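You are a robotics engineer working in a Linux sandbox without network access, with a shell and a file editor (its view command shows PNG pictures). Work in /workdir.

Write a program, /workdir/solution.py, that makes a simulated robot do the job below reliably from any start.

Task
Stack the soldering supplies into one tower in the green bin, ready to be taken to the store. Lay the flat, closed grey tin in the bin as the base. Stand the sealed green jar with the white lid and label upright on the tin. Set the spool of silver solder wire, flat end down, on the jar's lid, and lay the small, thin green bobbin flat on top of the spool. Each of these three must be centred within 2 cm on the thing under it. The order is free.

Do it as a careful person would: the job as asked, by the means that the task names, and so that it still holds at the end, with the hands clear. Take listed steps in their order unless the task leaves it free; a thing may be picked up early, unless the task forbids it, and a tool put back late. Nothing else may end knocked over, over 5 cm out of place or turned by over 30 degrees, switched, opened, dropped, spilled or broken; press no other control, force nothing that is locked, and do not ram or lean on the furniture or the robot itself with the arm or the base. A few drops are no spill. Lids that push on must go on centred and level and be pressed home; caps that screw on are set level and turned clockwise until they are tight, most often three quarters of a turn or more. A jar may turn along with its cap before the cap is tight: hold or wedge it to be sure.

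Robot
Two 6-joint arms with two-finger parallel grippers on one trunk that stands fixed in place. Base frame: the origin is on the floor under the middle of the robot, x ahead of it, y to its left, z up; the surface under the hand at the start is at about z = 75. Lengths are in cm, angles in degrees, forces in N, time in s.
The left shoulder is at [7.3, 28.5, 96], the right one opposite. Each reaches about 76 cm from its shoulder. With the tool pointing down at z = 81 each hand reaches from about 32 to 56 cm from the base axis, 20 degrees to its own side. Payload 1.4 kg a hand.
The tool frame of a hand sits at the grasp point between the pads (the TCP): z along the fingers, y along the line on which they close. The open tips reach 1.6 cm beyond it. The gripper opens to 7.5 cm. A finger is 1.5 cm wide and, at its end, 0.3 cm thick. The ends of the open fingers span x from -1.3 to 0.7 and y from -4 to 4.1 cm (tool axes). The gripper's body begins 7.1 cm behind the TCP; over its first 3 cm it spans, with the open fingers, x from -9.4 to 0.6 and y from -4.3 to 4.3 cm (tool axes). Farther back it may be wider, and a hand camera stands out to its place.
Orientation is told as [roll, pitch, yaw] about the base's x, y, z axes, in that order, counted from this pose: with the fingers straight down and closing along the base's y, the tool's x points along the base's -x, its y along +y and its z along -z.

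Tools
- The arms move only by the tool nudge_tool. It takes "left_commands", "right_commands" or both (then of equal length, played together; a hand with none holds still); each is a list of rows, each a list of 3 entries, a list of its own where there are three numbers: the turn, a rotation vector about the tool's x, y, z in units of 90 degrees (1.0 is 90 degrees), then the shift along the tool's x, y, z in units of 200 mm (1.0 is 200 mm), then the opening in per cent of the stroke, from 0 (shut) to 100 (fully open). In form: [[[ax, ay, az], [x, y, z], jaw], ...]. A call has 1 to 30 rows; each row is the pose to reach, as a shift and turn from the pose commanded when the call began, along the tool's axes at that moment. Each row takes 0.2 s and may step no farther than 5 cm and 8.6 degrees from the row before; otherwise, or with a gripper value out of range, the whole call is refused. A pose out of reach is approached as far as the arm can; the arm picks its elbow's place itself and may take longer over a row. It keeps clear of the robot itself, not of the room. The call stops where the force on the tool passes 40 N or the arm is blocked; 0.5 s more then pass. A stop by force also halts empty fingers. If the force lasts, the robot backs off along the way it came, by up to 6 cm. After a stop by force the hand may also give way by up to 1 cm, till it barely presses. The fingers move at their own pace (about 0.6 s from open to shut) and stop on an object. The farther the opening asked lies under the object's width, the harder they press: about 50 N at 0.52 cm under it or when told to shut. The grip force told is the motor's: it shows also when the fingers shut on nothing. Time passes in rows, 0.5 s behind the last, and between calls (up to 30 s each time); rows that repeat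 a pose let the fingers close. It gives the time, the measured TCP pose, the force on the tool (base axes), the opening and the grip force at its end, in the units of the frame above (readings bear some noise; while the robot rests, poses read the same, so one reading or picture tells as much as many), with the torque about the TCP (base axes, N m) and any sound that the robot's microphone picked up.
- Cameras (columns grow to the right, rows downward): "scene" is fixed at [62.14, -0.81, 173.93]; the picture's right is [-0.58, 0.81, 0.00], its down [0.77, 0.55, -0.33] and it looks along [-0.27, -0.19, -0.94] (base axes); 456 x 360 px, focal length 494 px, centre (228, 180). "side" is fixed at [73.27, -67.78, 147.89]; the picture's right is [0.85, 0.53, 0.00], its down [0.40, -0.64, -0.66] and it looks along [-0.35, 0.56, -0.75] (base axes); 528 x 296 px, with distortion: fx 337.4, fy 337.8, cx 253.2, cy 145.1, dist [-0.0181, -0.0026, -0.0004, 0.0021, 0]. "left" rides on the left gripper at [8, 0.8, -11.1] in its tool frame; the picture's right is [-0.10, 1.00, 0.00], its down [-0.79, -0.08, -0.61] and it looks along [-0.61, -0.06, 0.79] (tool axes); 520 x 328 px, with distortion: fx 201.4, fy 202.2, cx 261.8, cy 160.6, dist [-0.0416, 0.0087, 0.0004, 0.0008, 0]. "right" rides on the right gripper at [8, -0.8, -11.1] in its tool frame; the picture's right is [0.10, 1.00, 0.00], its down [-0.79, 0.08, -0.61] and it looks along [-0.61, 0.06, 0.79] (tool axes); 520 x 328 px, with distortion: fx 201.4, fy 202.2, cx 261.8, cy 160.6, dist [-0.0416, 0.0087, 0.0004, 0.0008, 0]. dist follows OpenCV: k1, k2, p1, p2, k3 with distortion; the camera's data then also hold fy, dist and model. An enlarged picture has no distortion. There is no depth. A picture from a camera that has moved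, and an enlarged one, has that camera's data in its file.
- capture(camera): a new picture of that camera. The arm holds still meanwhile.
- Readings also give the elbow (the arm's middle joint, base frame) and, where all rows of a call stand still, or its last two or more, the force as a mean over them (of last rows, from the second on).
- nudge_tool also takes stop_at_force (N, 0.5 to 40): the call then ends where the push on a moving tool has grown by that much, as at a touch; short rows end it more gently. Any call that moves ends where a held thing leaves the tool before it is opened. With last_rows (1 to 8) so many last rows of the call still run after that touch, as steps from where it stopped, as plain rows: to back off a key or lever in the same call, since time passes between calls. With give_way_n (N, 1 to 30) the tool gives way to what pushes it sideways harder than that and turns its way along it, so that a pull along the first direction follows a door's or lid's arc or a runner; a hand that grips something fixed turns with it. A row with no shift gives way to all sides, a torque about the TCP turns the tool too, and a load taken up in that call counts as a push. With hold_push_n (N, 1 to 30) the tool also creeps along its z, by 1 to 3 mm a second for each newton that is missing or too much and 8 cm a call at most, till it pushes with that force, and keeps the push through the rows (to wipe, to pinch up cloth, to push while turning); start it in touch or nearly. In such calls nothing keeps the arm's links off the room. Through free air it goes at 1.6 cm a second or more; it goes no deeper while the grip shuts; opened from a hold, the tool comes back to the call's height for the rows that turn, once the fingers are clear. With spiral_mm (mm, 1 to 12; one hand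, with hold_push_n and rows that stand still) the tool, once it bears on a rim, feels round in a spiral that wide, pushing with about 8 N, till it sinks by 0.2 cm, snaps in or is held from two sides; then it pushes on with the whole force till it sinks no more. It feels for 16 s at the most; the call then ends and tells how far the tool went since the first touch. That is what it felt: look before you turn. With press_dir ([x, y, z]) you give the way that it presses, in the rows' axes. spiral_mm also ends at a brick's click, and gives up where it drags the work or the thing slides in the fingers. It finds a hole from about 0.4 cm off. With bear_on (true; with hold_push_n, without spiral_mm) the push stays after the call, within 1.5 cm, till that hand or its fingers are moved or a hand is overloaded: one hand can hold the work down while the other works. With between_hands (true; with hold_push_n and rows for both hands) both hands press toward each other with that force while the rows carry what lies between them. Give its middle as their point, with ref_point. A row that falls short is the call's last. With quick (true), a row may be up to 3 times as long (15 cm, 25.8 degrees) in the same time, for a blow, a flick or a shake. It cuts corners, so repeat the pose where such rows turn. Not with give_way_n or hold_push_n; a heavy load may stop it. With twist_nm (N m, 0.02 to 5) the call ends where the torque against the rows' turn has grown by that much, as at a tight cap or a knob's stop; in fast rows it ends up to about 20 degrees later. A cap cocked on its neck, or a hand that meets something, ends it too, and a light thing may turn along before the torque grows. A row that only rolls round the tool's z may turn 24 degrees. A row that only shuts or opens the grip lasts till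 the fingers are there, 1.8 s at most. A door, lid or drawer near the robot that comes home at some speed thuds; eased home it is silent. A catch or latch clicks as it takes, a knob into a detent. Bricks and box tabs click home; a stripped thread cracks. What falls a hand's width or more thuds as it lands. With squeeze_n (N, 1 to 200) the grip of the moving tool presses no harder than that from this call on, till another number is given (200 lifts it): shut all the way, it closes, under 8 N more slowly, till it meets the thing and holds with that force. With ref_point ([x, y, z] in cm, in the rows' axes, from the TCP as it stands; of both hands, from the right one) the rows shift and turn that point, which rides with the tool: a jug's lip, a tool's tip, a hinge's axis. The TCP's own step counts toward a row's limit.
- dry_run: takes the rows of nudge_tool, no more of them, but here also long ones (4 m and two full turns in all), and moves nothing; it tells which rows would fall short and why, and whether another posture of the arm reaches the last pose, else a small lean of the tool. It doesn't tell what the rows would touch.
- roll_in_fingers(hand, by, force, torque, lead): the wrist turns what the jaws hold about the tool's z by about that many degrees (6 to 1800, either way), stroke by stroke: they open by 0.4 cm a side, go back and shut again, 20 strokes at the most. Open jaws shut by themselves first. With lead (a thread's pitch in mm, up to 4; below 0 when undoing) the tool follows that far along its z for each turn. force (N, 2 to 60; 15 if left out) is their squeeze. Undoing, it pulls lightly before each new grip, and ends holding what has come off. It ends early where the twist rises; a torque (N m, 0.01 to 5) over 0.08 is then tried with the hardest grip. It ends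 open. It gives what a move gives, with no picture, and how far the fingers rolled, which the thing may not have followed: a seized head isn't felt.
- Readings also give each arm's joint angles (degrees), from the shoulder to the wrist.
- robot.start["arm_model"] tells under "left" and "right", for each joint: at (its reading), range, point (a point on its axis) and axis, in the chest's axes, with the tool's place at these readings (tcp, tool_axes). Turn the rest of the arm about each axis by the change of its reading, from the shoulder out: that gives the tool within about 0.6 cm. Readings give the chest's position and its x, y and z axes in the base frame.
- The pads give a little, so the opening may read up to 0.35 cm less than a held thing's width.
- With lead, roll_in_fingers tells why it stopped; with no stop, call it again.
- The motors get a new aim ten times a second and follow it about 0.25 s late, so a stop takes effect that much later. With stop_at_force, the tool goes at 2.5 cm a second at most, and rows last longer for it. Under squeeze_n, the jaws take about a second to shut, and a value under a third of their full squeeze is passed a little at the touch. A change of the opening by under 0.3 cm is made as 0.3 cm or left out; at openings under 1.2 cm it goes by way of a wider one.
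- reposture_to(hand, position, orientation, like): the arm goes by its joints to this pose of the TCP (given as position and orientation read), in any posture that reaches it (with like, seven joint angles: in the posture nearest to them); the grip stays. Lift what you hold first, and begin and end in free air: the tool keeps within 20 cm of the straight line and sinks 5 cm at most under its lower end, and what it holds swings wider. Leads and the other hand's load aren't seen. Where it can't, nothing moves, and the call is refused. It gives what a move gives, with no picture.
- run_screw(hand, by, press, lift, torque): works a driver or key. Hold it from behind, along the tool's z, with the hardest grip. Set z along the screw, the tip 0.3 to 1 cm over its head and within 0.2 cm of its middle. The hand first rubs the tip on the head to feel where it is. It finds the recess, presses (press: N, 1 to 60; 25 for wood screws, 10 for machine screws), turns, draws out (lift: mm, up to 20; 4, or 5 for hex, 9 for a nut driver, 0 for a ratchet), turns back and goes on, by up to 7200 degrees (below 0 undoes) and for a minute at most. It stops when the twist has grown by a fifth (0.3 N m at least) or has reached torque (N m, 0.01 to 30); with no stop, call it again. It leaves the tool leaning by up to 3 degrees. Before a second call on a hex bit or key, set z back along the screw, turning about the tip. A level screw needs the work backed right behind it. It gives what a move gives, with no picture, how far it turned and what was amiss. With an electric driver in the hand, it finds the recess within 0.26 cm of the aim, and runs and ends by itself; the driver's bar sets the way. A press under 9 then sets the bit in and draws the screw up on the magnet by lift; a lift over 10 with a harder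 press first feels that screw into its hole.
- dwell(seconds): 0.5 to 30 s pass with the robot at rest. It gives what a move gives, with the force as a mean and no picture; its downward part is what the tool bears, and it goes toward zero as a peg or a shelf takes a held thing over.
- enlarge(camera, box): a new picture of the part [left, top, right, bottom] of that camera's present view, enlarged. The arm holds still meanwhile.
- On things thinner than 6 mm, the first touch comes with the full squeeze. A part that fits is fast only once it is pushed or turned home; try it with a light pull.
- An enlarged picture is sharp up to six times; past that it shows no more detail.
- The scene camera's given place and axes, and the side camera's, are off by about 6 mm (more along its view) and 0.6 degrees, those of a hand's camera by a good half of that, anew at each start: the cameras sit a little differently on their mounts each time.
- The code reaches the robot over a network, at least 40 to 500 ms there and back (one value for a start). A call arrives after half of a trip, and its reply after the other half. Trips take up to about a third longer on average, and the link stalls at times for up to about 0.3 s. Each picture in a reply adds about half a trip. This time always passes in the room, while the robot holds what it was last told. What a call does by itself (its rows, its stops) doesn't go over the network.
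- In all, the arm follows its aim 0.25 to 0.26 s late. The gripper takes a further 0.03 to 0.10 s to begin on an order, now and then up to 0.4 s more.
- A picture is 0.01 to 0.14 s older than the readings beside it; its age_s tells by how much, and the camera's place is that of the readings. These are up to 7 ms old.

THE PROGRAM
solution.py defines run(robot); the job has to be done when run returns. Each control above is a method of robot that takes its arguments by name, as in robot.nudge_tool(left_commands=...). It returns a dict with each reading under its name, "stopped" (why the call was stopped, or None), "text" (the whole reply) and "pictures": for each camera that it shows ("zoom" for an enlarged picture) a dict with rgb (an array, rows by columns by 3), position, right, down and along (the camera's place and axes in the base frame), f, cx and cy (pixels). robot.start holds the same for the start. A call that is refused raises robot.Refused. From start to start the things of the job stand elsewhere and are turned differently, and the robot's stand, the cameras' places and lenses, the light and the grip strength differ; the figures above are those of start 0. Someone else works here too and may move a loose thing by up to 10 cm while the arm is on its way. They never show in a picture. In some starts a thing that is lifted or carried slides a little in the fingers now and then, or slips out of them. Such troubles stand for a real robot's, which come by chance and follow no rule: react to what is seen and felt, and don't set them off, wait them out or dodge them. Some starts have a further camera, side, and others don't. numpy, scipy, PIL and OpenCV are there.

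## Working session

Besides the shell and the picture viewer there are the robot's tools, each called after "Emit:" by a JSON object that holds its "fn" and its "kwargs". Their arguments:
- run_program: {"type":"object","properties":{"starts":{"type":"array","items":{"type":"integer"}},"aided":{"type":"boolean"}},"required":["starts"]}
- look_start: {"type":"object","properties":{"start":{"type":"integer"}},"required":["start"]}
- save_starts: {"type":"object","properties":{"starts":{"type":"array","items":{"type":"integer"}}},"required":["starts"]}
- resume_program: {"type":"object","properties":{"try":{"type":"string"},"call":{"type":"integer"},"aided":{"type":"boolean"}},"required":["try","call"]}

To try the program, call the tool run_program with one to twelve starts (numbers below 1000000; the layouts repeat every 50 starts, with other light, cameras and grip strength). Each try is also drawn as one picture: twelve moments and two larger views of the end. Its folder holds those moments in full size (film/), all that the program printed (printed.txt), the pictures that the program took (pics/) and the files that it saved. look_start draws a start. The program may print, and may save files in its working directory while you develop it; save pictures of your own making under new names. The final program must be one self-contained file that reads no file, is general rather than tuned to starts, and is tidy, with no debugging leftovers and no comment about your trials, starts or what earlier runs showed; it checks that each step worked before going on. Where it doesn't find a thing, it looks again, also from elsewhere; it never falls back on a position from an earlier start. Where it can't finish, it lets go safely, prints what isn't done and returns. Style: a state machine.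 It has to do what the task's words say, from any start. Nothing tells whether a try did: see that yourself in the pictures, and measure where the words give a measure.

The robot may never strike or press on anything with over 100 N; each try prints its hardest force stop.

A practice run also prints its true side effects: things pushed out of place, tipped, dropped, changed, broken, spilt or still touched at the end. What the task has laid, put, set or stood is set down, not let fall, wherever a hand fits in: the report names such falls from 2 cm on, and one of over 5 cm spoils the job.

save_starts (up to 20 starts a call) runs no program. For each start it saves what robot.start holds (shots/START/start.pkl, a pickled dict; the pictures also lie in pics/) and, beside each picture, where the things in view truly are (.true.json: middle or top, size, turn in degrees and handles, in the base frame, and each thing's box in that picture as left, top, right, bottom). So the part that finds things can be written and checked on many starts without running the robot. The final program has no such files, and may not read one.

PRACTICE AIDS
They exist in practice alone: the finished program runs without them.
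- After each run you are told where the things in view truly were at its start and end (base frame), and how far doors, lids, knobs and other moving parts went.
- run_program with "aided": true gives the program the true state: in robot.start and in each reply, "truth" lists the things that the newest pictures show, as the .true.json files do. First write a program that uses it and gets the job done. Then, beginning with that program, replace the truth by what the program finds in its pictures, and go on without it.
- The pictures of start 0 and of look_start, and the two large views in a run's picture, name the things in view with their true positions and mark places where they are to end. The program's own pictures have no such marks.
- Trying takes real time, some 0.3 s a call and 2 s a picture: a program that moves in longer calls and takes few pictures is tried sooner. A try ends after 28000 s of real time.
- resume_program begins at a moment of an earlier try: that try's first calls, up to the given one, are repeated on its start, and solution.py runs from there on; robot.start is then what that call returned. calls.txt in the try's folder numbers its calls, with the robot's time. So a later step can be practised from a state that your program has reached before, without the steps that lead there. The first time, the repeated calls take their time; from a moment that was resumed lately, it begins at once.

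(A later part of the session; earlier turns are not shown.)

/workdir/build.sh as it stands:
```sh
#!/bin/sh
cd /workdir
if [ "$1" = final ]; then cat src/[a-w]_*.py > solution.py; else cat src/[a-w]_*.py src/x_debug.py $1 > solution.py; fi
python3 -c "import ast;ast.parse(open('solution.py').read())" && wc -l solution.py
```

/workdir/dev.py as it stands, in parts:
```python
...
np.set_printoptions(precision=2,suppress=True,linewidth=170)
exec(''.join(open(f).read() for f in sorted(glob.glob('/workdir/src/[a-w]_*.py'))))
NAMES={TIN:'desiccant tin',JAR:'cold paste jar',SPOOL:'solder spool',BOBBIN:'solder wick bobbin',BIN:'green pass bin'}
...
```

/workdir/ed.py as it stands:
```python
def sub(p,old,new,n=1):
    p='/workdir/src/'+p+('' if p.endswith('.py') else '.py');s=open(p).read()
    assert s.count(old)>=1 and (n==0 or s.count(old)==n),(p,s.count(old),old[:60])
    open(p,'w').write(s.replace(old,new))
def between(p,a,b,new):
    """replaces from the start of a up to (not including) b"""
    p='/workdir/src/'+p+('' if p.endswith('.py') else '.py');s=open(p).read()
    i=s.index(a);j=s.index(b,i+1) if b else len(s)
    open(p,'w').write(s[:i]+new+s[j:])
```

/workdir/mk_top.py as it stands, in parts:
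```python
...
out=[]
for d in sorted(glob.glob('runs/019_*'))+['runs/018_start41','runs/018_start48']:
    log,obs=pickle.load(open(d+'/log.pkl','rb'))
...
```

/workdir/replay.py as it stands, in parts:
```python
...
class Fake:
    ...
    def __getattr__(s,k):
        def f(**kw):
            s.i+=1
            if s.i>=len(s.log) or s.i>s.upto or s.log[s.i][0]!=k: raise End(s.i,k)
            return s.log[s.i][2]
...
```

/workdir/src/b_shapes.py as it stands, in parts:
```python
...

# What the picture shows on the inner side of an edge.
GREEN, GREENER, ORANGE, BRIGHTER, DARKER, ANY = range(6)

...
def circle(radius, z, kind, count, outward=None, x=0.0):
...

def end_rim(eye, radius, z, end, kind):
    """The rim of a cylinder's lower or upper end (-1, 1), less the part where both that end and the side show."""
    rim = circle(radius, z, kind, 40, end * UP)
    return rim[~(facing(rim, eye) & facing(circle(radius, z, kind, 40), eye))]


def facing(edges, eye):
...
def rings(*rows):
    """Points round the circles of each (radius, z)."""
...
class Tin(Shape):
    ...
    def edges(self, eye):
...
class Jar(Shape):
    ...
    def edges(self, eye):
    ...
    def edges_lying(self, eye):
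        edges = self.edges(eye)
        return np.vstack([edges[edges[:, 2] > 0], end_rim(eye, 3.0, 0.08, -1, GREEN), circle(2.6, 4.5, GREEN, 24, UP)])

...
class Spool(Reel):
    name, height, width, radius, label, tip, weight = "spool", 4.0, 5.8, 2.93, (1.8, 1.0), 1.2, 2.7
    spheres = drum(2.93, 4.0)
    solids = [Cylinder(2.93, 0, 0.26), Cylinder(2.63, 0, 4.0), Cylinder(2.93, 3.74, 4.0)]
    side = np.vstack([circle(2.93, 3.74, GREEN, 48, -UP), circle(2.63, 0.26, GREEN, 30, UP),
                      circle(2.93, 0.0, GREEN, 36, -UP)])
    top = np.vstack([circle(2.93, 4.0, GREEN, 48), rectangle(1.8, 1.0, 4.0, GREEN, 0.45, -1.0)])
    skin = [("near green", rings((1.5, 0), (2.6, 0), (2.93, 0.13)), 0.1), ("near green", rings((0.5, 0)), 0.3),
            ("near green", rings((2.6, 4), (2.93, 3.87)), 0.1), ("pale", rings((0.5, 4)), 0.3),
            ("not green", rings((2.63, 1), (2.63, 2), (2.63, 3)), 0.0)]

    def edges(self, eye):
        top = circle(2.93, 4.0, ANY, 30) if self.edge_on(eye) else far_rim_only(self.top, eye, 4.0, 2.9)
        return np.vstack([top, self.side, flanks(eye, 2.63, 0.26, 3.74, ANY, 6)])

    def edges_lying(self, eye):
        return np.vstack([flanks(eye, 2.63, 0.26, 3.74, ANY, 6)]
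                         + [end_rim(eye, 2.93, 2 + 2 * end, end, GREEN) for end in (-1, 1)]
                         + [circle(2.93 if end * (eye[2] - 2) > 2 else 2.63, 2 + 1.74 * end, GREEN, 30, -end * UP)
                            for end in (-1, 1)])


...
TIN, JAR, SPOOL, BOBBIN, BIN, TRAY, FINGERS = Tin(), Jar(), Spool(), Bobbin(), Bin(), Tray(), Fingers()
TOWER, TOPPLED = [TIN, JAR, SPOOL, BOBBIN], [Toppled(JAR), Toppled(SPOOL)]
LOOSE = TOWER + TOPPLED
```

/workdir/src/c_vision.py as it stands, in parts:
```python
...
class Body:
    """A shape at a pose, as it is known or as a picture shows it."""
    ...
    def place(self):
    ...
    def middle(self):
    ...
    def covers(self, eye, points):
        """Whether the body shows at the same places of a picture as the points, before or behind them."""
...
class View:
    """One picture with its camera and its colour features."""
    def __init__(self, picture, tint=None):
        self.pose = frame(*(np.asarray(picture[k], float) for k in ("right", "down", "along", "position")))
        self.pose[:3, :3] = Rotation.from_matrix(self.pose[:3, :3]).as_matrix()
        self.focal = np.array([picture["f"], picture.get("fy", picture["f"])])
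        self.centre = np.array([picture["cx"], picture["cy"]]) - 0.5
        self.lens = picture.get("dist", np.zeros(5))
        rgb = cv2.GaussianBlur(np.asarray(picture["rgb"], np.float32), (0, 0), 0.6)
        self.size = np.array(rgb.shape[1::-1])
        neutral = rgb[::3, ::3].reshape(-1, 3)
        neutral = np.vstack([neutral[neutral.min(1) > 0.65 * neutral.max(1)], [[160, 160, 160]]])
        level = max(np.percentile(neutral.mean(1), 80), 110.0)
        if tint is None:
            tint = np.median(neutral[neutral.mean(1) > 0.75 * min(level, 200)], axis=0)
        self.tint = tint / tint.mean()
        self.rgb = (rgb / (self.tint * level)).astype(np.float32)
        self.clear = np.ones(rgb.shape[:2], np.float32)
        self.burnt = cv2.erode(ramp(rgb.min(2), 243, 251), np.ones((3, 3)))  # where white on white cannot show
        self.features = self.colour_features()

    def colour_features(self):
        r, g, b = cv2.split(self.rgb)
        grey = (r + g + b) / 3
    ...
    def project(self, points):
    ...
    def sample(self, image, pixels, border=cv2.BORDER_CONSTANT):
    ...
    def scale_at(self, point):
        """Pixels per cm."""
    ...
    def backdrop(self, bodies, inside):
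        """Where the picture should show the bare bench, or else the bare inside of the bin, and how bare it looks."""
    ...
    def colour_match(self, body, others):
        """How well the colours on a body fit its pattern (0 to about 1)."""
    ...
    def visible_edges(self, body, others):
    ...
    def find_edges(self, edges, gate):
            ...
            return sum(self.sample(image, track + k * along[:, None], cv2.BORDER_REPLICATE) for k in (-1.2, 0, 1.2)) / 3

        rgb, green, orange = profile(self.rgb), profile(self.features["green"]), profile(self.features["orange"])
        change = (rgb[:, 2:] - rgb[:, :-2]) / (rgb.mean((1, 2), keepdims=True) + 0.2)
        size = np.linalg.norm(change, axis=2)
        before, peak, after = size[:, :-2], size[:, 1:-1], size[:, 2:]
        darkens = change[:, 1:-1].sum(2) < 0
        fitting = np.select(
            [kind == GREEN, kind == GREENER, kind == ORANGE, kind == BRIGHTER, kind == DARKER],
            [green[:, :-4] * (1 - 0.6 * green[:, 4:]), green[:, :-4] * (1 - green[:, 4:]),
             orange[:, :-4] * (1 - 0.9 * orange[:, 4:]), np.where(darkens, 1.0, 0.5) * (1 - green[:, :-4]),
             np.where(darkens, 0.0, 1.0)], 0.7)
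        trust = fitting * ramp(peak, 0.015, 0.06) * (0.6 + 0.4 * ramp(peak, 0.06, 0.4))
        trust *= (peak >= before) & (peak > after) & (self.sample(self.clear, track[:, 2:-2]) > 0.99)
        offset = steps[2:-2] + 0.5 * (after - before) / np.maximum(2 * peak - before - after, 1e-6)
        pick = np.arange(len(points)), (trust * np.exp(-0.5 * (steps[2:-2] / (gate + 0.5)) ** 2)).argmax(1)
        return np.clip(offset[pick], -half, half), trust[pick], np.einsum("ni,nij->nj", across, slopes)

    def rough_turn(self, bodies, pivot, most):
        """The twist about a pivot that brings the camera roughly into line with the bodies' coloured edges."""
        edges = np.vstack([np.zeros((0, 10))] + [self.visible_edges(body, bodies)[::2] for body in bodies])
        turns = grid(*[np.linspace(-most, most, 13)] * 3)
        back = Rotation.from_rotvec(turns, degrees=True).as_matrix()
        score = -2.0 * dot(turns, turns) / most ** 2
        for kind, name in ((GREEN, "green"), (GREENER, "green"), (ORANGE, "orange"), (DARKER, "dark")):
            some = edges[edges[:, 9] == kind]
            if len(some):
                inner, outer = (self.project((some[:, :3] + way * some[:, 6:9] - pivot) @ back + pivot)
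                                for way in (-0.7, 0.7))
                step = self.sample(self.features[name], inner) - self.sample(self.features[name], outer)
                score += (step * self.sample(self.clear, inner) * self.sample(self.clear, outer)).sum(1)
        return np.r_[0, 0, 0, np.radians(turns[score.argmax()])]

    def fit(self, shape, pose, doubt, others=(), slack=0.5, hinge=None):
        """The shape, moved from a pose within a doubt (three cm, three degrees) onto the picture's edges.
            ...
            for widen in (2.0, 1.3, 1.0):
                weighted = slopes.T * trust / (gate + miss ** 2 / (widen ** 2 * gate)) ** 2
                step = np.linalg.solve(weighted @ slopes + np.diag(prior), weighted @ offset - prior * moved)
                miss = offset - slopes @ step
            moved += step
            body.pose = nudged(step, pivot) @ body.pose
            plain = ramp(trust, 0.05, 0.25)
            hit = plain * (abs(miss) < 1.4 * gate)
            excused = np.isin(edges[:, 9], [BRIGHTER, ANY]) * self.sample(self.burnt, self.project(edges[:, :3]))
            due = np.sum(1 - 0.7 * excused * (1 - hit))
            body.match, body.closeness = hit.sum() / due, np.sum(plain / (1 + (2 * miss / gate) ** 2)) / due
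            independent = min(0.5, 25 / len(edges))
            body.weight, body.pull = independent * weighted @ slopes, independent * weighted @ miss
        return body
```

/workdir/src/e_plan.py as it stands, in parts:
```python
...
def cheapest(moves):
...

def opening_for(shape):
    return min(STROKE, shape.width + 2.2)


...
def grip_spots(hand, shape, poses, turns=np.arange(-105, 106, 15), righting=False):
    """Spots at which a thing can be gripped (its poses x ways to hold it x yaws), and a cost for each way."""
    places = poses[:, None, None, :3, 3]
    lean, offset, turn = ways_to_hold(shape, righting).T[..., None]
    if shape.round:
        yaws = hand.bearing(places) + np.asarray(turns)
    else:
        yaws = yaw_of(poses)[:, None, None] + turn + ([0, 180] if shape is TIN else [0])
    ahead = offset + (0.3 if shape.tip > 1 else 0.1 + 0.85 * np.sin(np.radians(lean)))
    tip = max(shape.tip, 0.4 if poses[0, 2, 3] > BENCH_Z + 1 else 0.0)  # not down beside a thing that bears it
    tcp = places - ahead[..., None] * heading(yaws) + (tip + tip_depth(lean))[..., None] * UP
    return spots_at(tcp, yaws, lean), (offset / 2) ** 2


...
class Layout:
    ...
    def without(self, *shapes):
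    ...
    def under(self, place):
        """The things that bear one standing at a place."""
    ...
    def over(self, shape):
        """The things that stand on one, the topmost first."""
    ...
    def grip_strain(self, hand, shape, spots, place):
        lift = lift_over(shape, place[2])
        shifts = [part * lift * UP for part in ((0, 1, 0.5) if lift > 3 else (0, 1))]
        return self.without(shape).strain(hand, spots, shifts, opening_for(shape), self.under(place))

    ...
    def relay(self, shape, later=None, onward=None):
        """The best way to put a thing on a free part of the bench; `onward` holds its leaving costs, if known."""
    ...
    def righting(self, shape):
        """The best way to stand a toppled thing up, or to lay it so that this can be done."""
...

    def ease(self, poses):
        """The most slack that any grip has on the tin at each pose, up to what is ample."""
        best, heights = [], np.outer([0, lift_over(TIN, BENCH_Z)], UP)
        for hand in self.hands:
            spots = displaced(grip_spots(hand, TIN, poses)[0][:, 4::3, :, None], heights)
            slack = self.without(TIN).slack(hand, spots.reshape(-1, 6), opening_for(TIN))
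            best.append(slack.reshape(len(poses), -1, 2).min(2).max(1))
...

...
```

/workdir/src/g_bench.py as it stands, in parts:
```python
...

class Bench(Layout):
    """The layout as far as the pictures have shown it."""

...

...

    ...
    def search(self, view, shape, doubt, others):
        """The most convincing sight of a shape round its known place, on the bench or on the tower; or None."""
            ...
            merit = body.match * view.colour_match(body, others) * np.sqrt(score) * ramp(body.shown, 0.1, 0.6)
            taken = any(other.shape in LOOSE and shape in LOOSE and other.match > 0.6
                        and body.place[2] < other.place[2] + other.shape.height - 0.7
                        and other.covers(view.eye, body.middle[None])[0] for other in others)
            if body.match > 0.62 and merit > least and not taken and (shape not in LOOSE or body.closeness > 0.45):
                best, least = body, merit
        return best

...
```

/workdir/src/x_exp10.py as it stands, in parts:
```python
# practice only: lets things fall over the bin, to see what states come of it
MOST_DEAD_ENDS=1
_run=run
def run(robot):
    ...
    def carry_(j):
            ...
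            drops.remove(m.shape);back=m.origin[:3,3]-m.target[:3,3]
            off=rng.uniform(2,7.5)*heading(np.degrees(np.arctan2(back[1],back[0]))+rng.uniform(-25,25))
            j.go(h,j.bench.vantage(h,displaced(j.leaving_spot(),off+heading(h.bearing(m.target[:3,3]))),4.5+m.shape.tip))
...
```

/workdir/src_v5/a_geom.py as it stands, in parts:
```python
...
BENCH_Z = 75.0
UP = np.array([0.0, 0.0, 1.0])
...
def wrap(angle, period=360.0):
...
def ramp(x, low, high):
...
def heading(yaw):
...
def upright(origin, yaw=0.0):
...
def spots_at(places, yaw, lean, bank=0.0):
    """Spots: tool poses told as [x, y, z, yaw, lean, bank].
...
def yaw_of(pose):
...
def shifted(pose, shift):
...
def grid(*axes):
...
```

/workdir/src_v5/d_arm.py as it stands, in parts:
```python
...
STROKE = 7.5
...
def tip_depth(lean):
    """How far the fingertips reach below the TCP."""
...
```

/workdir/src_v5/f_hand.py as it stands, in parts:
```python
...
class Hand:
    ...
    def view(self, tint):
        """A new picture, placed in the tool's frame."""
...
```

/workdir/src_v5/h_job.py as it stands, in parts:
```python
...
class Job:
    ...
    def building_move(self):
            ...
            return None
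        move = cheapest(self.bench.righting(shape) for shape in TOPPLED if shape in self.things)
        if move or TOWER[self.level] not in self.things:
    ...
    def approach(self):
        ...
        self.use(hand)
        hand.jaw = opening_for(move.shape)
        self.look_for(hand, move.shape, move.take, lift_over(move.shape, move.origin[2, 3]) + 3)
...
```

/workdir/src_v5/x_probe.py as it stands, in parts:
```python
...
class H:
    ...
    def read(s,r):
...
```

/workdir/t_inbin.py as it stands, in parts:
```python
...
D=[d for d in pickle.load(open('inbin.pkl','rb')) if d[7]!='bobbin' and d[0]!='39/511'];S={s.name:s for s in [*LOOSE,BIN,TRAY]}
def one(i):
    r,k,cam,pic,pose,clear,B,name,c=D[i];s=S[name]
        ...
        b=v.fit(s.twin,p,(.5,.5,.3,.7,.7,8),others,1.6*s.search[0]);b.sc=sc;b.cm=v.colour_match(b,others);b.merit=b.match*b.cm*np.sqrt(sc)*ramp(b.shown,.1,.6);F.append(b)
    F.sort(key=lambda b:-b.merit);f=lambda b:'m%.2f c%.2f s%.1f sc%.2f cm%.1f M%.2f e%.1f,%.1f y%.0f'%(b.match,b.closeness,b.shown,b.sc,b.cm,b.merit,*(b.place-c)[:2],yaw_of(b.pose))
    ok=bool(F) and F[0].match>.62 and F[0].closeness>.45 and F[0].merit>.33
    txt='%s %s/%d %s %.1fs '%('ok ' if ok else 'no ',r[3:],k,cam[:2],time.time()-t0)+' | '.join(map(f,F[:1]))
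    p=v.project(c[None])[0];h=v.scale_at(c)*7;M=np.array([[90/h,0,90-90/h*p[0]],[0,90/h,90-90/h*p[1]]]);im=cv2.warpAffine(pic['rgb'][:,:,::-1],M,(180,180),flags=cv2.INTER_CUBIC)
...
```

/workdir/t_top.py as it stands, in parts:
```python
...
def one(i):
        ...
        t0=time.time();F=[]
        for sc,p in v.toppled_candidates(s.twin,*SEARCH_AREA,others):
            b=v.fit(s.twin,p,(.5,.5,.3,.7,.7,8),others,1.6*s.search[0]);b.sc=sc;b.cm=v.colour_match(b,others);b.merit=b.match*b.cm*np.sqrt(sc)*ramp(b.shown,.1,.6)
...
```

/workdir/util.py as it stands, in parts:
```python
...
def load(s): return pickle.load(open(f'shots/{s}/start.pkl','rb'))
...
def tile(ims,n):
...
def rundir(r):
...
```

```bash
cd /workdir && python3 - <<'E'
from dev import *
for r,s in (('39/502',SPOOL),('39/507',SPOOL),('39/510',SPOOL),('39/515',SPOOL),('39/525',SPOOL),('39/524',JAR)):
    log,obs=pickle.load(open(rundir(r)+'/log.pkl','rb'))
    T=[t for k,_,x in log for t in x.get('truth') or [] if t['name']==NAMES[s] and t['tilt']>60]
    print(r,[(t['centre'],t['yaw']) for t in T[::len(T)//3]])
E
grep -h "solder spool" -r runs/038_start60625/*.txt | tail -3 | cut -c1-300; ls runs/038_start60625
python3 - <<'E'
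import glob,re
n=0;bad=[]
for f in sorted(glob.glob('/workdir/runs/03[5-8]_*/debug.txt')+glob.glob('/workdir/runs/02[6-8]_*/debug.txt')):
    stack=False
    for l in open(f):
        if ' hand, ' in l: stack='on the tower' in l
        if stack and 'HELD' in l:
            n+=1
            if not re.search(r'bin m',l): bad.append(f.split('/')[-2]+l.rstrip()[:200])
print(n,len(bad));print('\n'.join(bad[:20]))
E
```

```text
39/502 [([48.5, -7.7, 78.3], 169.0), ([48.1, -7.7, 78.3], 169.0), ([48.0, -7.6, 78.3], 167.0)]
39/507 [([47.6, 8.1, 78.4], 112.0), ([47.6, 8.1, 78.4], 112.0), ([47.6, 8.1, 78.4], 112.0), ([47.6, 8.1, 78.4], 112.0)]
39/510 [([48.8, 3.9, 78.4], -91.0), ([48.8, 3.9, 78.4], -91.0), ([48.8, 3.9, 78.4], -91.0), ([48.8, 3.9, 78.4], -91.0)]
39/515 [([49.4, -5.7, 78.3], 94.0), ([49.4, -5.7, 78.3], 94.0), ([49.4, -5.7, 78.3], 94.0), ([49.4, -5.7, 78.3], 94.0)]
39/525 [([43.2, 23.3, 78.3], -4.0), ([43.2, 23.3, 78.3], -4.0), ([43.2, 23.3, 78.3], -4.0), ([43.2, 23.3, 78.3], -4.0)]
39/524 [([46.6, -1.0, 78.5], 51.0), ([46.6, -1.0, 78.5], 51.0), ([46.6, -1.0, 78.5], 51.0), ([46.6, -1.0, 78.5], 51.0)]
calls.txt
debug.txt
film
film.png
log.pkl
pics
printed.txt
solution.py
442 0
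```

```bash
cd /workdir && cat > t_e.py <<'E'
from ed import *
sub('b_shapes','''# What the picture shows on the inner side of an edge.
GREEN, GREENER, ORANGE, BRIGHTER, DARKER, ANY = range(6)''','''# What the picture shows on the inner side of an edge; a green rim need not show against green.
GREEN, GREEN_RIM, GREENER, ORANGE, BRIGHTER, DARKER, ANY = range(7)''')
sub('b_shapes','''        edges = self.edges(eye)
        return np.vstack([edges[edges[:, 2] > 0], end_rim(eye, 3.0, 0.08, -1, GREEN), circle(2.6, 4.5, GREEN, 24, UP)])''','''        edges = self.edges(eye)
        return np.vstack([edges[edges[:, 2] > 0], end_rim(eye, 3.0, 0.08, -1), circle(2.6, 4.5, GREEN, 24, UP)])''')
sub('b_shapes','end_rim(eye, 2.93, 2 + 2 * end, end, GREEN)','end_rim(eye, 2.93, 2 + 2 * end, end)')
sub('b_shapes','''def end_rim(eye, radius, z, end, kind):
    """The rim of a cylinder's lower or upper end (-1, 1), less the part where both that end and the side show."""
    rim = circle(radius, z, kind, 40, end * UP)
    return rim[~(facing(rim, eye) & facing(circle(radius, z, kind, 40), eye))]''','''def end_rim(eye, radius, z, end):
    """The green rim of a cylinder's lower or upper end (-1, 1), less the part where that end and the side both show."""
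    rim = circle(radius, z, GREEN_RIM, 40, end * UP)
    return rim[~(facing(rim, eye) & facing(circle(radius, z, GREEN_RIM, 40), eye))]''')
sub('c_vision','''            [kind == GREEN, kind == GREENER,''','''            [np.isin(kind, [GREEN, GREEN_RIM]), kind == GREENER,''')
sub('c_vision','''            excused = np.isin(edges[:, 9], [BRIGHTER, ANY]) * self.sample(self.burnt, self.project(edges[:, :3]))
            due = np.sum(1 - 0.7 * excused * (1 - hit))''','''            due = np.sum(1 - 0.7 * self.excused(edges) * (1 - hit))''')
sub('c_vision','''    def rough_turn(self''','''    def excused(self, edges):
        """How far each edge lies where it cannot show: white in burnt-out white, or a green rim in green."""
        pixels, kind = self.project(edges[:, :3]), edges[:, 9]
        return (np.isin(kind, [BRIGHTER, ANY]) * self.sample(self.burnt, pixels)
                + (kind == GREEN_RIM) * self.sample(self.all_green, pixels))

    def rough_turn(self''')
sub('c_vision','''        self.burnt = cv2.erode(ramp(rgb.min(2), 243, 251), np.ones((3, 3)))  # where white on white cannot show
        self.features = self.colour_features()
''','''        self.features = self.colour_features()
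        self.burnt = cv2.erode(ramp(rgb.min(2), 243, 251), np.ones((3, 3)))
        self.all_green = cv2.erode(self.features["near green"], np.ones((7, 7)))
''')
E
python3 t_e.py
python3 - <<'E'
s=open('/workdir/t_inbin.py').read()
s=s.replace("def one(i):","Y={'502':79,'507':22,'510':179,'515':4,'525':86,'524':141,'60625':96}\ndef one(i):")
s=s.replace("yaw_of(b.pose))\n","wrap(yaw_of(b.pose)-Y[r[3:]],360 if s is JAR else 180))\n    good=lambda b:abs(wrap(yaw_of(b.pose)-Y[r[3:]],360 if s is JAR else 180))<12\n")
s=s.replace("map(f,F[:1])","map(f,F[:1]+[b for b in F if good(b)!=good(F[0])][:1])").replace("'ok ' if ok else 'no '","('ok' if ok else 'no')+('+' if F and good(F[0]) else '-')")
open('/workdir/t_inbin.py','w').write(s)
E
python3 t_inbin.py
```

```text
no+ 502/77 ri 0.4s m0.83 c0.42 s0.6 sc0.48 cm0.7 M0.41 e-0.1,-0.3 y3
ok+ 502/79 sc 0.4s m0.69 c0.51 s1.0 sc0.64 cm0.9 M0.51 e0.9,-0.2 y-0 | m0.53 c0.30 s1.0 sc0.51 cm0.4 M0.17 e1.5,-1.0 y53
no+ 502/80 si 0.3s m0.59 c0.42 s1.0 sc0.71 cm1.0 M0.49 e-0.3,0.3 y2 | m0.43 c0.21 s1.0 sc0.53 cm0.7 M0.22 e0.0,0.5 y81
ok+ 502/82 ri 0.3s m0.86 c0.59 s0.6 sc0.48 cm0.7 M0.40 e0.4,-0.7 y1 | m0.66 c0.36 s0.7 sc0.39 cm0.5 M0.20 e0.5,-0.6 y-15
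ok+ 502/84 ri 0.3s m0.94 c0.56 s1.0 sc0.61 cm0.9 M0.63 e0.6,-0.2 y2 | m0.70 c0.39 s1.0 sc0.53 cm0.8 M0.38 e0.4,0.3 y-52
no- 502/86 ri 0.3s m0.53 c0.30 s0.3 sc0.31 cm0.5 M0.05 e1.1,0.5 y38 | m0.55 c0.43 s0.3 sc0.28 cm0.4 M0.05 e0.5,-0.3 y1
no+ 502/88 ri 0.3s m0.89 c0.61 s0.8 sc0.40 cm0.6 M0.32 e0.2,-0.2 y1 | m0.45 c0.27 s1.0 sc0.54 cm0.7 M0.23 e2.3,0.1 y13
no+ 502/90 ri 0.4s m0.86 c0.63 s0.4 sc0.38 cm0.5 M0.16 e0.2,-0.8 y3 | m0.75 c0.33 s0.4 sc0.34 cm0.5 M0.12 e0.3,-0.7 y16
ok+ 507/79 sc 0.3s m0.89 c0.46 s1.0 sc0.64 cm0.9 M0.62 e-0.3,0.5 y-2 | m0.54 c0.27 s1.0 sc0.49 cm0.6 M0.23 e0.5,-0.3 y35
no+ 507/80 si 0.2s m0.66 c0.38 s0.9 sc0.49 cm0.6 M0.27 e0.8,2.4 y-6 | m0.41 c0.19 s0.8 sc0.47 cm0.6 M0.17 e1.6,-1.3 y30
no- 507/82 ri 0.4s m0.53 c0.30 s0.7 sc0.48 cm0.5 M0.17 e0.6,0.1 y-43
no- 507/84 ri 0.2s m0.71 c0.38 s0.5 sc0.46 cm0.6 M0.23 e-0.1,0.0 y51
no+ 507/86 ri 0.4s m0.63 c0.37 s0.6 sc0.32 cm0.5 M0.15 e0.5,1.3 y-6
no- 507/88 ri 0.3s m0.79 c0.43 s0.7 sc0.38 cm0.5 M0.25 e0.4,0.6 y55
no+ 507/95 le 0.2s m0.46 c0.27 s0.8 sc0.30 cm0.3 M0.09 e1.0,-2.9 y-10
no+ 507/97 le 0.3s m0.58 c0.32 s0.9 sc0.46 cm0.7 M0.28 e1.5,-2.0 y6 | m0.46 c0.30 s0.7 sc0.38 cm0.5 M0.15 e1.9,-1.1 y-63
no- 510/77 ri 0.3s m0.71 c0.44 s0.5 sc0.33 cm0.5 M0.16 e2.6,-0.6 y88
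no+ 510/79 sc 0.3s m0.58 c0.34 s0.9 sc0.50 cm0.7 M0.29 e0.5,-0.3 y-0 | m0.58 c0.34 s0.8 sc0.51 cm0.7 M0.29 e0.8,-0.5 y58
no- 510/80 si 0.2s m0.54 c0.27 s0.8 sc0.56 cm0.8 M0.31 e0.8,-0.2 y76 | m0.70 c0.49 s0.7 sc0.45 cm0.7 M0.31 e0.2,0.7 y2
no- 510/82 ri 0.2s m0.53 c0.35 s0.6 sc0.34 cm0.5 M0.16 e0.5,-1.0 y82
no- 510/84 ri 0.3s m0.55 c0.32 s0.7 sc0.45 cm0.6 M0.23 e0.6,-0.4 y52 | m0.61 c0.36 s0.7 sc0.47 cm0.5 M0.21 e0.8,2.8 y9
no- 510/86 ri 0.5s m0.52 c0.28 s0.6 sc0.33 cm0.4 M0.12 e1.4,-0.5 y-48
no- 510/88 ri 0.3s m0.56 c0.29 s0.8 sc0.38 cm0.5 M0.17 e0.7,0.5 y-41
no- 510/95 le 0.3s m0.67 c0.41 s0.8 sc0.27 cm0.3 M0.09 e-2.1,-2.1 y-72
ok+ 515/146 ri 0.3s m0.95 c0.66 s0.9 sc0.56 cm0.7 M0.47 e0.1,-0.0 y2
no+ 515/148 sc 0.3s m0.63 c0.35 s0.9 sc0.57 cm0.9 M0.43 e0.4,-1.1 y3 | m0.63 c0.38 s0.9 sc0.53 cm0.7 M0.34 e0.6,-0.7 y43
no- 515/149 si 0.3s 
no+ 515/151 ri 0.3s m0.88 c0.64 s0.5 sc0.43 cm0.5 M0.24 e-0.3,-0.1 y0 | m0.58 c0.35 s0.5 sc0.32 cm0.4 M0.11 e-0.4,-0.8 y68
ok+ 515/153 ri 0.3s m0.95 c0.66 s0.8 sc0.57 cm0.8 M0.57 e0.7,0.6 y0 | m0.64 c0.36 s0.9 sc0.43 cm0.7 M0.27 e1.0,0.5 y-31
no+ 515/155 ri 0.5s m0.71 c0.53 s0.7 sc0.35 cm0.5 M0.21 e0.2,0.2 y-2 | m0.56 c0.32 s0.6 sc0.39 cm0.6 M0.20 e0.9,-0.1 y-57
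ok+ 515/157 ri 0.2s m0.90 c0.61 s0.8 sc0.47 cm0.5 M0.34 e0.5,0.6 y-3 | m0.70 c0.40 s0.8 sc0.38 cm0.4 M0.19 e0.4,0.2 y-72
no- 515/164 le 0.3s m0.45 c0.37 s0.3 sc0.34 cm0.5 M0.06 e4.3,-4.9 y39
no+ 525/93 sc 0.3s m0.59 c0.39 s1.0 sc0.64 cm0.9 M0.42 e-0.3,-0.9 y-9
no- 525/94 si 0.3s m0.66 c0.37 s0.9 sc0.56 cm0.8 M0.39 e-0.3,0.9 y-68 | m0.47 c0.28 s0.9 sc0.53 cm0.7 M0.25 e-0.1,0.5 y-2
ok+ 525/102 ri 0.3s m0.75 c0.51 s0.6 sc0.55 cm0.7 M0.34 e-0.6,-0.8 y-0 | m0.37 c0.22 s0.7 sc0.48 cm0.5 M0.14 e-0.6,-0.6 y73
no+ 525/109 le 0.3s m0.54 c0.31 s1.0 sc0.50 cm0.7 M0.28 e0.7,-0.9 y7 | m0.55 c0.33 s1.0 sc0.41 cm0.6 M0.21 e1.2,-1.8 y-13
no+ 525/113 le 0.3s m0.83 c0.66 s0.5 sc0.33 cm0.4 M0.15 e-1.1,-1.3 y0 | m0.63 c0.37 s0.7 sc0.30 cm0.4 M0.14 e1.6,-1.8 y-16
no+ 525/117 le 0.3s m0.93 c0.55 s0.6 sc0.38 cm0.6 M0.31 e-0.6,-0.9 y-5 | m0.64 c0.36 s0.7 sc0.40 cm0.5 M0.20 e0.0,-0.9 y20
no+ 525/121 sc 0.3s m0.59 c0.39 s1.0 sc0.63 cm0.9 M0.42 e-0.3,-0.9 y-9 | m0.61 c0.30 s1.0 sc0.53 cm0.7 M0.33 e-0.7,-0.7 y-70
no- 525/122 si 0.3s m0.66 c0.37 s0.9 sc0.57 cm0.8 M0.39 e-0.3,0.9 y-67
ok+ 60625/108 sc 0.3s m0.65 c0.50 s1.0 sc0.63 cm0.8 M0.43 e-1.1,-0.2 y-0 | m0.43 c0.27 s0.9 sc0.55 cm0.7 M0.23 e-1.1,-0.4 y-45
no- 60625/109 si 0.3s m0.59 c0.35 s0.7 sc0.59 cm0.9 M0.39 e-0.7,2.8 y82 | m0.92 c0.75 s0.4 sc0.51 cm0.7 M0.26 e-1.2,2.4 y3
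ok+ 60625/117 ri 0.3s m0.78 c0.62 s0.7 sc0.54 cm0.8 M0.46 e-1.0,0.2 y-0 | m0.59 c0.33 s0.7 sc0.33 cm0.5 M0.18 e-0.7,0.8 y83
no+ 60625/124 le 0.3s m0.74 c0.38 s0.9 sc0.50 cm0.7 M0.35 e-0.2,0.2 y2 | m0.56 c0.32 s0.9 sc0.49 cm0.7 M0.28 e0.1,-0.9 y-35
no+ 60625/128 le 0.3s m0.69 c0.39 s0.7 sc0.39 cm0.6 M0.25 e0.1,0.1 y2 | m0.52 c0.31 s0.7 sc0.32 cm0.3 M0.08 e0.8,0.4 y24
no+ 60625/132 le 0.4s m0.80 c0.48 s0.5 sc0.38 cm0.5 M0.21 e-0.9,-0.1 y-3 | m0.67 c0.36 s0.7 sc0.41 cm0.3 M0.15 e-2.3,0.1 y-14
ok+ 60625/136 sc 0.7s m0.64 c0.49 s1.0 sc0.64 cm0.8 M0.42 e-1.5,-1.1 y-0 | m0.63 c0.46 s0.6 sc0.39 cm0.6 M0.23 e8.3,-7.8 y28
no- 60625/137 si 0.3s m0.73 c0.41 s0.6 sc0.54 cm0.7 M0.36 e-0.9,2.5 y-72 | m0.88 c0.75 s0.4 sc0.53 cm0.7 M0.23 e-0.8,2.3 y-5
ok+ 524/58 ri 0.4s m0.84 c0.55 s0.8 sc0.53 cm0.7 M0.46 e0.4,0.4 y-0 | m0.53 c0.29 s0.9 sc0.43 cm0.3 M0.10 e3.8,2.3 y80
no- 524/60 sc 0.3s m0.71 c0.38 s1.0 sc0.80 cm1.1 M0.70 e-1.1,-0.3 y-87 | m0.71 c0.60 s1.0 sc0.70 cm1.0 M0.59 e0.2,-0.2 y-0
no- 524/61 si 0.3s m0.55 c0.28 s0.9 sc0.53 cm0.8 M0.33 e-2.3,-1.9 y-112
ok+ 524/63 ri 0.3s m0.82 c0.64 s1.0 sc0.55 cm0.7 M0.45 e-0.4,0.4 y-0 | m0.47 c0.29 s1.0 sc0.47 cm0.7 M0.21 e-0.0,1.4 y33
ok+ 524/65 ri 0.3s m0.82 c0.49 s0.9 sc0.68 cm1.0 M0.68 e0.3,0.6 y-1 | m0.52 c0.29 s0.8 sc0.51 cm0.7 M0.25 e0.0,2.4 y91
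no- 524/67 ri 0.4s m0.57 c0.39 s0.9 sc0.48 cm0.6 M0.23 e0.6,1.1 y86
ok- 524/69 ri 0.3s m0.66 c0.45 s1.0 sc0.57 cm0.7 M0.34 e-0.9,0.6 y178 | m0.79 c0.56 s1.0 sc0.42 cm0.6 M0.33 e0.2,0.5 y-1
no- 524/76 le 0.2s m0.53 c0.34 s0.9 sc0.56 cm0.6 M0.24 e-0.1,-4.5 y-80
15 56
```

```bash
cd /workdir && cat > t_inbin2.py <<'E'
from t_inbin import *
ims=[]
for r,k,cam,pic,pose,clear,B,name,c in D:
    if '%s/%d'%(r[3:],k) not in sys.argv[1:]: continue
    s=S[name];v=View(pic);v.pose=pose;v.clear=np.unpackbits(clear)[:v.clear.size].reshape(v.clear.shape).astype(np.float32)
    others=[Body(S[n],p) for n,p,_ in B if S[n] not in (s,s.twin)]
    F=[v.fit(s.twin,upright([*(c[:2]+d),75.4],Y[r[3:]]),(.5,.5,.3,.7,.7,8),others,.4) for d in grid(*[np.arange(-1.2,1.3,.6)]*2)]
    b=max(F,key=lambda b:b.closeness);fr,g=v.backdrop(others,True)
    print(r,k,'m%.2f c%.2f s%.1f'%(b.match,b.closeness,b.shown),[round(v.colour_match(Body(s.twin,b.pose@upright([0,0,0],a)),others),2) for a in (0,180)],b.place-c)
    p=v.project(c[None])[0];h=v.scale_at(c)*6;M=np.array([[130/h,0,130-130/h*p[0]],[0,130/h,130-130/h*p[1]]])
    im=cv2.warpAffine(np.clip(v.rgb[:,:,::-1]**.7*230,0,255).astype(np.uint8),M,(260,260),flags=cv2.INTER_CUBIC)
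    f=cv2.warpAffine((np.dstack([1-fr,v.features['green'],v.features['green']])*255).astype(np.uint8),M,(260,260))
    for q in v.project(v.visible_edges(b,others)[:,:3]):
        for x in (im,f): cv2.circle(x,tuple((M@[*q,1]).round().astype(int)),1,(0,0,255),-1)
    ims.append(np.vstack([im,f]))
cv2.imwrite('pics/a.png',tile(ims,6))
E
python3 t_inbin2.py 507/84 507/88 510/79 510/84 510/88 525/109
```

```text
39/507 84 m0.99 c0.72 s0.6 [np.float64(0.4), np.float64(0.42)] [-0.09  0.33 -2.85]
39/507 88 m0.89 c0.59 s0.7 [np.float64(0.47), np.float64(0.51)] [ 0.2   1.16 -3.29]
39/510 79 m0.84 c0.53 s1.0 [np.float64(0.16), np.float64(0.56)] [ 0.58  0.65 -3.08]
39/510 84 m0.93 c0.61 s1.0 [np.float64(0.16), np.float64(0.33)] [ 0.72  0.31 -2.98]
39/510 88 m0.94 c0.65 s0.8 [np.float64(0.25), np.float64(0.41)] [ 0.37  0.36 -2.9 ]
39/525 109 m0.93 c0.51 s0.7 [np.float64(0.17), np.float64(0.63)] [-0.89 -0.88 -3.03]
```

View /workdir/pics/a.png

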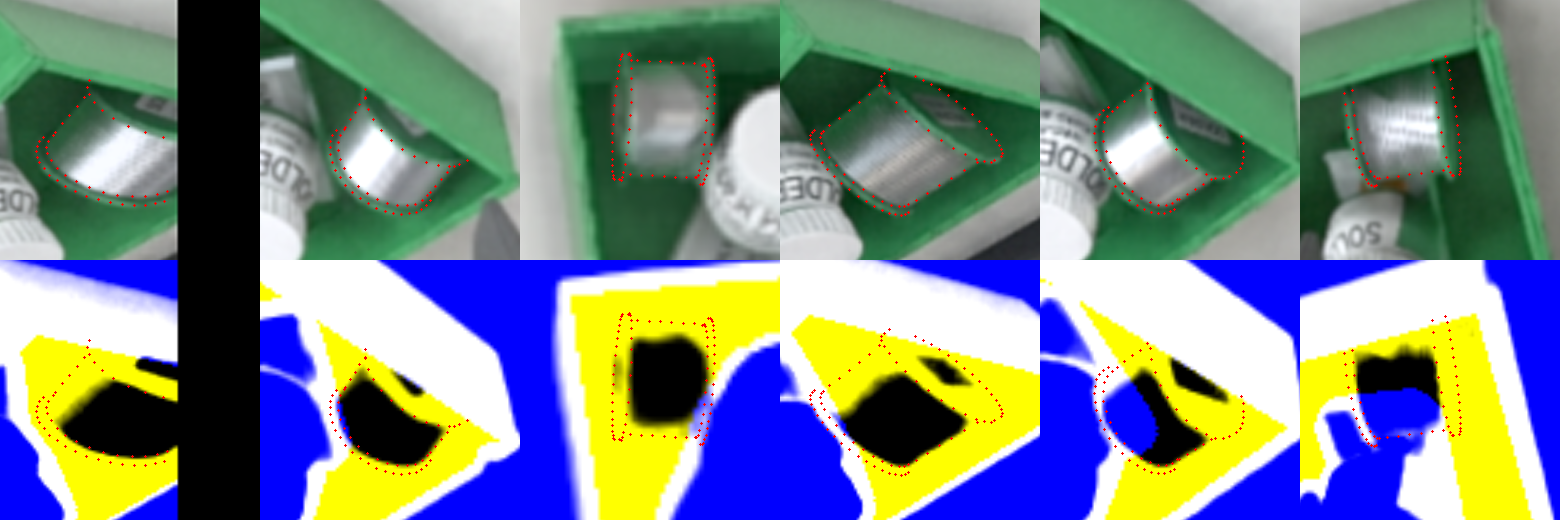

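```bash
cd /workdir && sed -i 's/v.toppled_candidates(s.twin,\*SEARCH/v.toppled_candidates(s.twin,False,*SEARCH/' t_top.py && python3 t_top.py | tail -2 && cat > t_e.py <<'E'
from ed import *
sub('b_shapes','''    skin = [("near green", rings((1.5, 0), (2.6, 0), (2.93, 0.13)), 0.1)''','''    wire = rings((2.63, 0.7), (2.63, 1.4), (2.63, 2), (2.63, 2.6), (2.63, 3.3))
    skin = [("near green", rings((1.5, 0), (2.6, 0), (2.93, 0.13)), 0.1)''')
sub('b_shapes','''            ("not green", rings((2.63, 1), (2.63, 2), (2.63, 3)), 0.0)]''','''            ("not green", wire[wire[:, 0] < -1.6], 0.0)]  # lower down, the wire mirrors what it lies on''')
E
python3 t_e.py; python3 t_top.py | tail -2; python3 t_inbin.py | cut -c1-3 | sort | uniq -c
cat > t_e.py <<'E'
from ed import *
between('c_vision','            best = scores.max(1)\n','        return [(score, pose) for','''            best = scores.max(1)
            found += [(best[k], shifted(poses[k], shifts[scores[k].argmax()]))
                      for k in np.argsort(-best)[:12] if best[k] > max(0.12, 0.6 * best.max())]
''')
E
python3 t_e.py; python3 t_top.py | tail -2; python3 t_inbin.py | cut -c1-3 | sort | uniq -c
```

```text
      1 24 
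     17 no+
     15 no-
     23 ok+
      1 ok-
      1 25 
     19 no+
     12 no-
     24 ok+
      1 ok-Traceback (most recent call last):
  File "/workdir/t_top.py", line 3, in <module>
    D=pickle.load(open('top.pkl','rb'));S={s.name:s for s in [*LOOSE,BIN,TRAY]}
                  ~~~~^^^^^^^^^^^^^^^^
FileNotFoundError: [Errno 2] No such file or directory: 'top.pkl'
Traceback (most recent call last):
  File "/workdir/t_top.py", line 3, in <module>
    D=pickle.load(open('top.pkl','rb'));S={s.name:s for s in [*LOOSE,BIN,TRAY]}
                  ~~~~^^^^^^^^^^^^^^^^
FileNotFoundError: [Errno 2] No such file or directory: 'top.pkl'
Traceback (most recent call last):
  File "/workdir/t_top.py", line 3, in <module>
    D=pickle.load(open('top.pkl','rb'));S={s.name:s for s in [*LOOSE,BIN,TRAY]}
                  ~~~~^^^^^^^^^^^^^^^^
FileNotFoundError: [Errno 2] No such file or directory: 'top.pkl'
```

```bash
cd /workdir && df -h . | tail -1; ls runs/*/log.pkl | sed 's/_start.*//' | uniq -c | tr '\n' ' '; grep -lE "(JAR|SPO) m" runs/*/debug.txt | while read f; do d=$(dirname $f); [ -f $d/log.pkl ] && echo $d $(grep -cE "(JAR|SPO) m" $f); done
```

```text
/dev/vda        252G  6.3G   75G   8% /
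      1 runs/005       1 runs/006       1 runs/007       1 runs/008       1 runs/010       3 runs/011       3 runs/012       4 runs/013       9 runs/014       8 runs/016      11 runs/017      12 runs/018       6 runs/019       5 runs/020       2 runs/021       4 runs/022       1 runs/025       6 runs/026       2 runs/029       1 runs/032       1 runs/033       8 runs/034      12 runs/035      12 runs/036      12 runs/037      12 runs/038      12 runs/039 runs/019_start70 13
runs/019_start76 16
runs/019_start77 15
runs/019_start79 14
runs/019_start82 16
runs/020_start70 16
runs/020_start76 15
runs/020_start82 11
runs/020_start83 8
runs/020_start85 16
runs/021_start79 13
runs/035_start419 4
runs/039_start511 7
runs/039_start515 7
```

```bash
cd /workdir && sed -i "s/sorted(glob.glob('runs\/019_\*'))+/sorted(glob.glob('runs\/019_*')+glob.glob('runs\/020_*'))+['runs\/039_start511','runs\/039_start515']+/" mk_top.py && python3 mk_top.py | head -1 && cp -r src /tmp/src_new && python3 t_top.py | tail -2; cp src_v5/[a-h]_*.py src/; sed 's/s.twin,False,/s.twin,/' t_top.py > t_top0.py; python3 t_top0.py | tail -2; cp /tmp/src_new/* src/; rm -r /tmp/src_new
```

```text
Traceback (most recent call last):
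  File "/workdir/mk_top.py", line 5, in <module>
    log,obs=pickle.load(open(d+'/log.pkl','rb'))
                        ~~~~^^^^^^^^^^^^^^^^^^^
FileNotFoundError: [Errno 2] No such file or directory: 'runs/020_start79/log.pkl'
Traceback (most recent call last):
  File "/workdir/t_top.py", line 3, in <module>
    D=pickle.load(open('top.pkl','rb'));S={s.name:s for s in [*LOOSE,BIN,TRAY]}
                  ~~~~^^^^^^^^^^^^^^^^
FileNotFoundError: [Errno 2] No such file or directory: 'top.pkl'
Traceback (most recent call last):
  File "/workdir/t_top0.py", line 3, in <module>
    D=pickle.load(open('top.pkl','rb'));S={s.name:s for s in [*LOOSE,BIN,TRAY]}
                  ~~~~^^^^^^^^^^^^^^^^
FileNotFoundError: [Errno 2] No such file or directory: 'top.pkl'
```

```bash
cd /workdir && grep -c GREEN_RIM src/*.py | head -4; sed -i "s/^    log,obs=pickle.load(open(d+'\/log.pkl','rb'))/    if not os.path.exists(d+'\/log.pkl'): continue\n&/" mk_top.py; sed -i "s#'/workdir/src/\[a-w\]_\*.py'#'/workdir/'+os.environ.get('SRC','src')+'/[a-w]_*.py'#" dev.py replay.py; python3 mk_top.py | head -1; python3 t_top.py | tail -2; SRC=src_v5 python3 t_top0.py | tail -2
```

```text
src/a_geom.py:0
src/b_shapes.py:3
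src/c_vision.py:2
src/d_arm.py:0
273
jar 100 143 [0.73 0.79 0.82]
spool 46 89 [0.75 0.85 0.88]
jar 100 143 [0.73 0.78 0.81]
spool 44 89 [0.75 0.85 0.89]
```

```bash
cd /workdir && cat > t_e.py <<'E'
from ed import *
sub('e_plan','''def opening_for(shape):
    return min(STROKE, shape.width + 2.2)
''','''def cramped(shape, foot_z):
    """Whether a thing lies toppled in the bin, where the fingertips can only pinch it high up by its ends."""
    return shape in TOPPLED and foot_z > BENCH_Z + 0.2


def opening_for(shape, foot_z=BENCH_Z):
    return min(STROKE, shape.twin.height + 1.1 if cramped(shape, foot_z) else shape.width + 2.2)
''')
sub('e_plan','''    tip = max(shape.tip, 0.4 if poses[0, 2, 3] > BENCH_Z + 1 else 0.0)  # not down beside a thing that bears it
    tcp = places - ahead[..., None] * heading(yaws) + (tip + tip_depth(lean))[..., None] * UP
    return spots_at(tcp, yaws, lean), (offset / 2) ** 2
''','''    foot_z, cost = poses[0, 2, 3], (offset / 2) ** 2
    tip = max(shape.tip, 0.4 if foot_z > BENCH_Z + 1 else 0.0)  # not down beside a thing that bears it
    if cramped(shape, foot_z):
        tip, cost = shape.height - 2.1, np.where(turn % 180, 0.0, np.inf)
    tcp = places - ahead[..., None] * heading(yaws) + (tip + tip_depth(lean))[..., None] * UP
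    return spots_at(tcp, yaws, lean), cost
''')
sub('e_plan','shifts, opening_for(shape), self.under(place))','shifts, opening_for(shape, place[2]), self.under(place))')
sub('h_job','hand.jaw = opening_for(move.shape)','hand.jaw = opening_for(move.shape, move.origin[2, 3])')
sub('e_plan','''    def ease(self, poses):''','''    def rescue(self, shape):
        """What to do next about a toppled thing: right it, or else take away a thing that hems it in."""
        others = [s for s in TOWER[::-1] if s in self.things and not self.over(s)]
        helpers = (self.relay(other) for other in others if self.without(other).righting(shape))
        return self.righting(shape) or cheapest(helpers)

    def ease(self, poses):''')
sub('h_job','self.bench.righting(shape) for','self.bench.rescue(shape) for')
# A
sub('g_bench','''            taken = any(other.shape in LOOSE and shape in LOOSE and other.match > 0.6
                        and body.place[2] < other.place[2] + other.shape.height - 0.7
                        and other.covers(view.eye, body.middle[None])[0] for other in others)
            if body.match > 0.62 and merit > least and not taken and (shape not in LOOSE or body.closeness > 0.45):
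                best, least = body, merit
''','''            doubtful = shape in LOOSE and (body.closeness < 0.45 or mistaken(view, body, others))
            if body.match > 0.62 and merit > least and not doubtful:
                best, least = body, merit
''')
sub('g_bench','''class Bench(Layout):''','''def mistaken(view, body, others):
    """Whether another thing accounts for this sight: by being in its place, or by having a bare top that is alike."""
    for other in others:
        if other.shape in LOOSE and other.shape is not body.shape and other.covers(view.eye, body.middle[None])[0]:
            if body.place[2] < other.place[2] + other.shape.height - 0.7:
                if other.match > 0.6:
                    return True
            elif other.shape is SPOOL and view.colour_match(other, []) > view.colour_match(body, []) - 0.1:
                return True
    return False


class Bench(Layout):''')
E
python3 t_e.py; ./build.sh; for s in 508 520 543; do python3 replay.py 39/$s | tail -3 | cut -c1-250; done
```

```text
2376 solution.py
  #119 l to(1) [ 33.9  -6.2  80.1 -51.2  20.4   0.2] err [-0.  -0.  -0.1] 0.1 lead [ 0.1 -0.5  1.1] [-1.1 -0.4  0.1]
  #120 l to(2) [ 47.2  13.5  93.7 -21.5  20.4   0. ] err [-0.5 -2.9  0.1] 0.1 lead [ 0.1  0.  -0.2] [-0.1  0.4 -0.2]
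END (121, 'capture')
  #92 r to(1) [ 38.1 -24.4  79.8  10.9  30.1   0.2] err [ 0.1 -0.   0.2] 0.4 lead [0.4 0.1 0.5] [ 0.1 -0.7  0.1]
  #93 r to(1) [ 57.  -13.8  93.4  17.5  30.1   0. ] err [-5.2 -3.2  0.1] 0.3 lead [ 0.   0.2 -0.3] [-0.2  0.2  0.5]
END (94, 'capture')
  #90 r to(1) [ 28.6 -17.5  79.8  41.9  15.2   0. ] err [0.2 0.  0.1] 0.3 lead [0.2 0.2 0.4] [ 0.3 -0.6  0.1]
  #91 r to(2) [40.4  0.3 93.4 40.4 15.2  0. ] err [-0.9 -4.9 -0. ] 0.3 lead [-0.   0.1 -0.2] [-0.5  0.1 -0.2]
END (92, 'capture')
```

```bash
cd /workdir && sed -i "s/or s.log\[s.i\]\[0\]!=k: raise/or s.log[s.i][0]!=k or s.log[s.i][1].get('camera')!=kw.get('camera'): raise/" replay.py && sed 's/^    drops=.*/    drops=[] if abs(robot.start["left_position"][0]-X0)<.005 else [JAR] if seed%5==0 else [SPOOL]/; s/rng.uniform(2,7.5)/rng.uniform(3.3,6)/; s/MOST_DEAD_ENDS=1/MOST_DEAD_ENDS=2;MOST_ATTEMPTS=25;X0=XX/' src/x_exp10.py > src/x_exp11.py && X=$(python3 -c "
import pickle;print(pickle.load(open('runs/038_start60625/log.pkl','rb'))[0][0][2]['left_position'][0])") && sed -i "s/X0=XX/X0=$X/" src/x_exp11.py && ./build.sh src/x_exp11.py
```

```text
2400 solution.py
```

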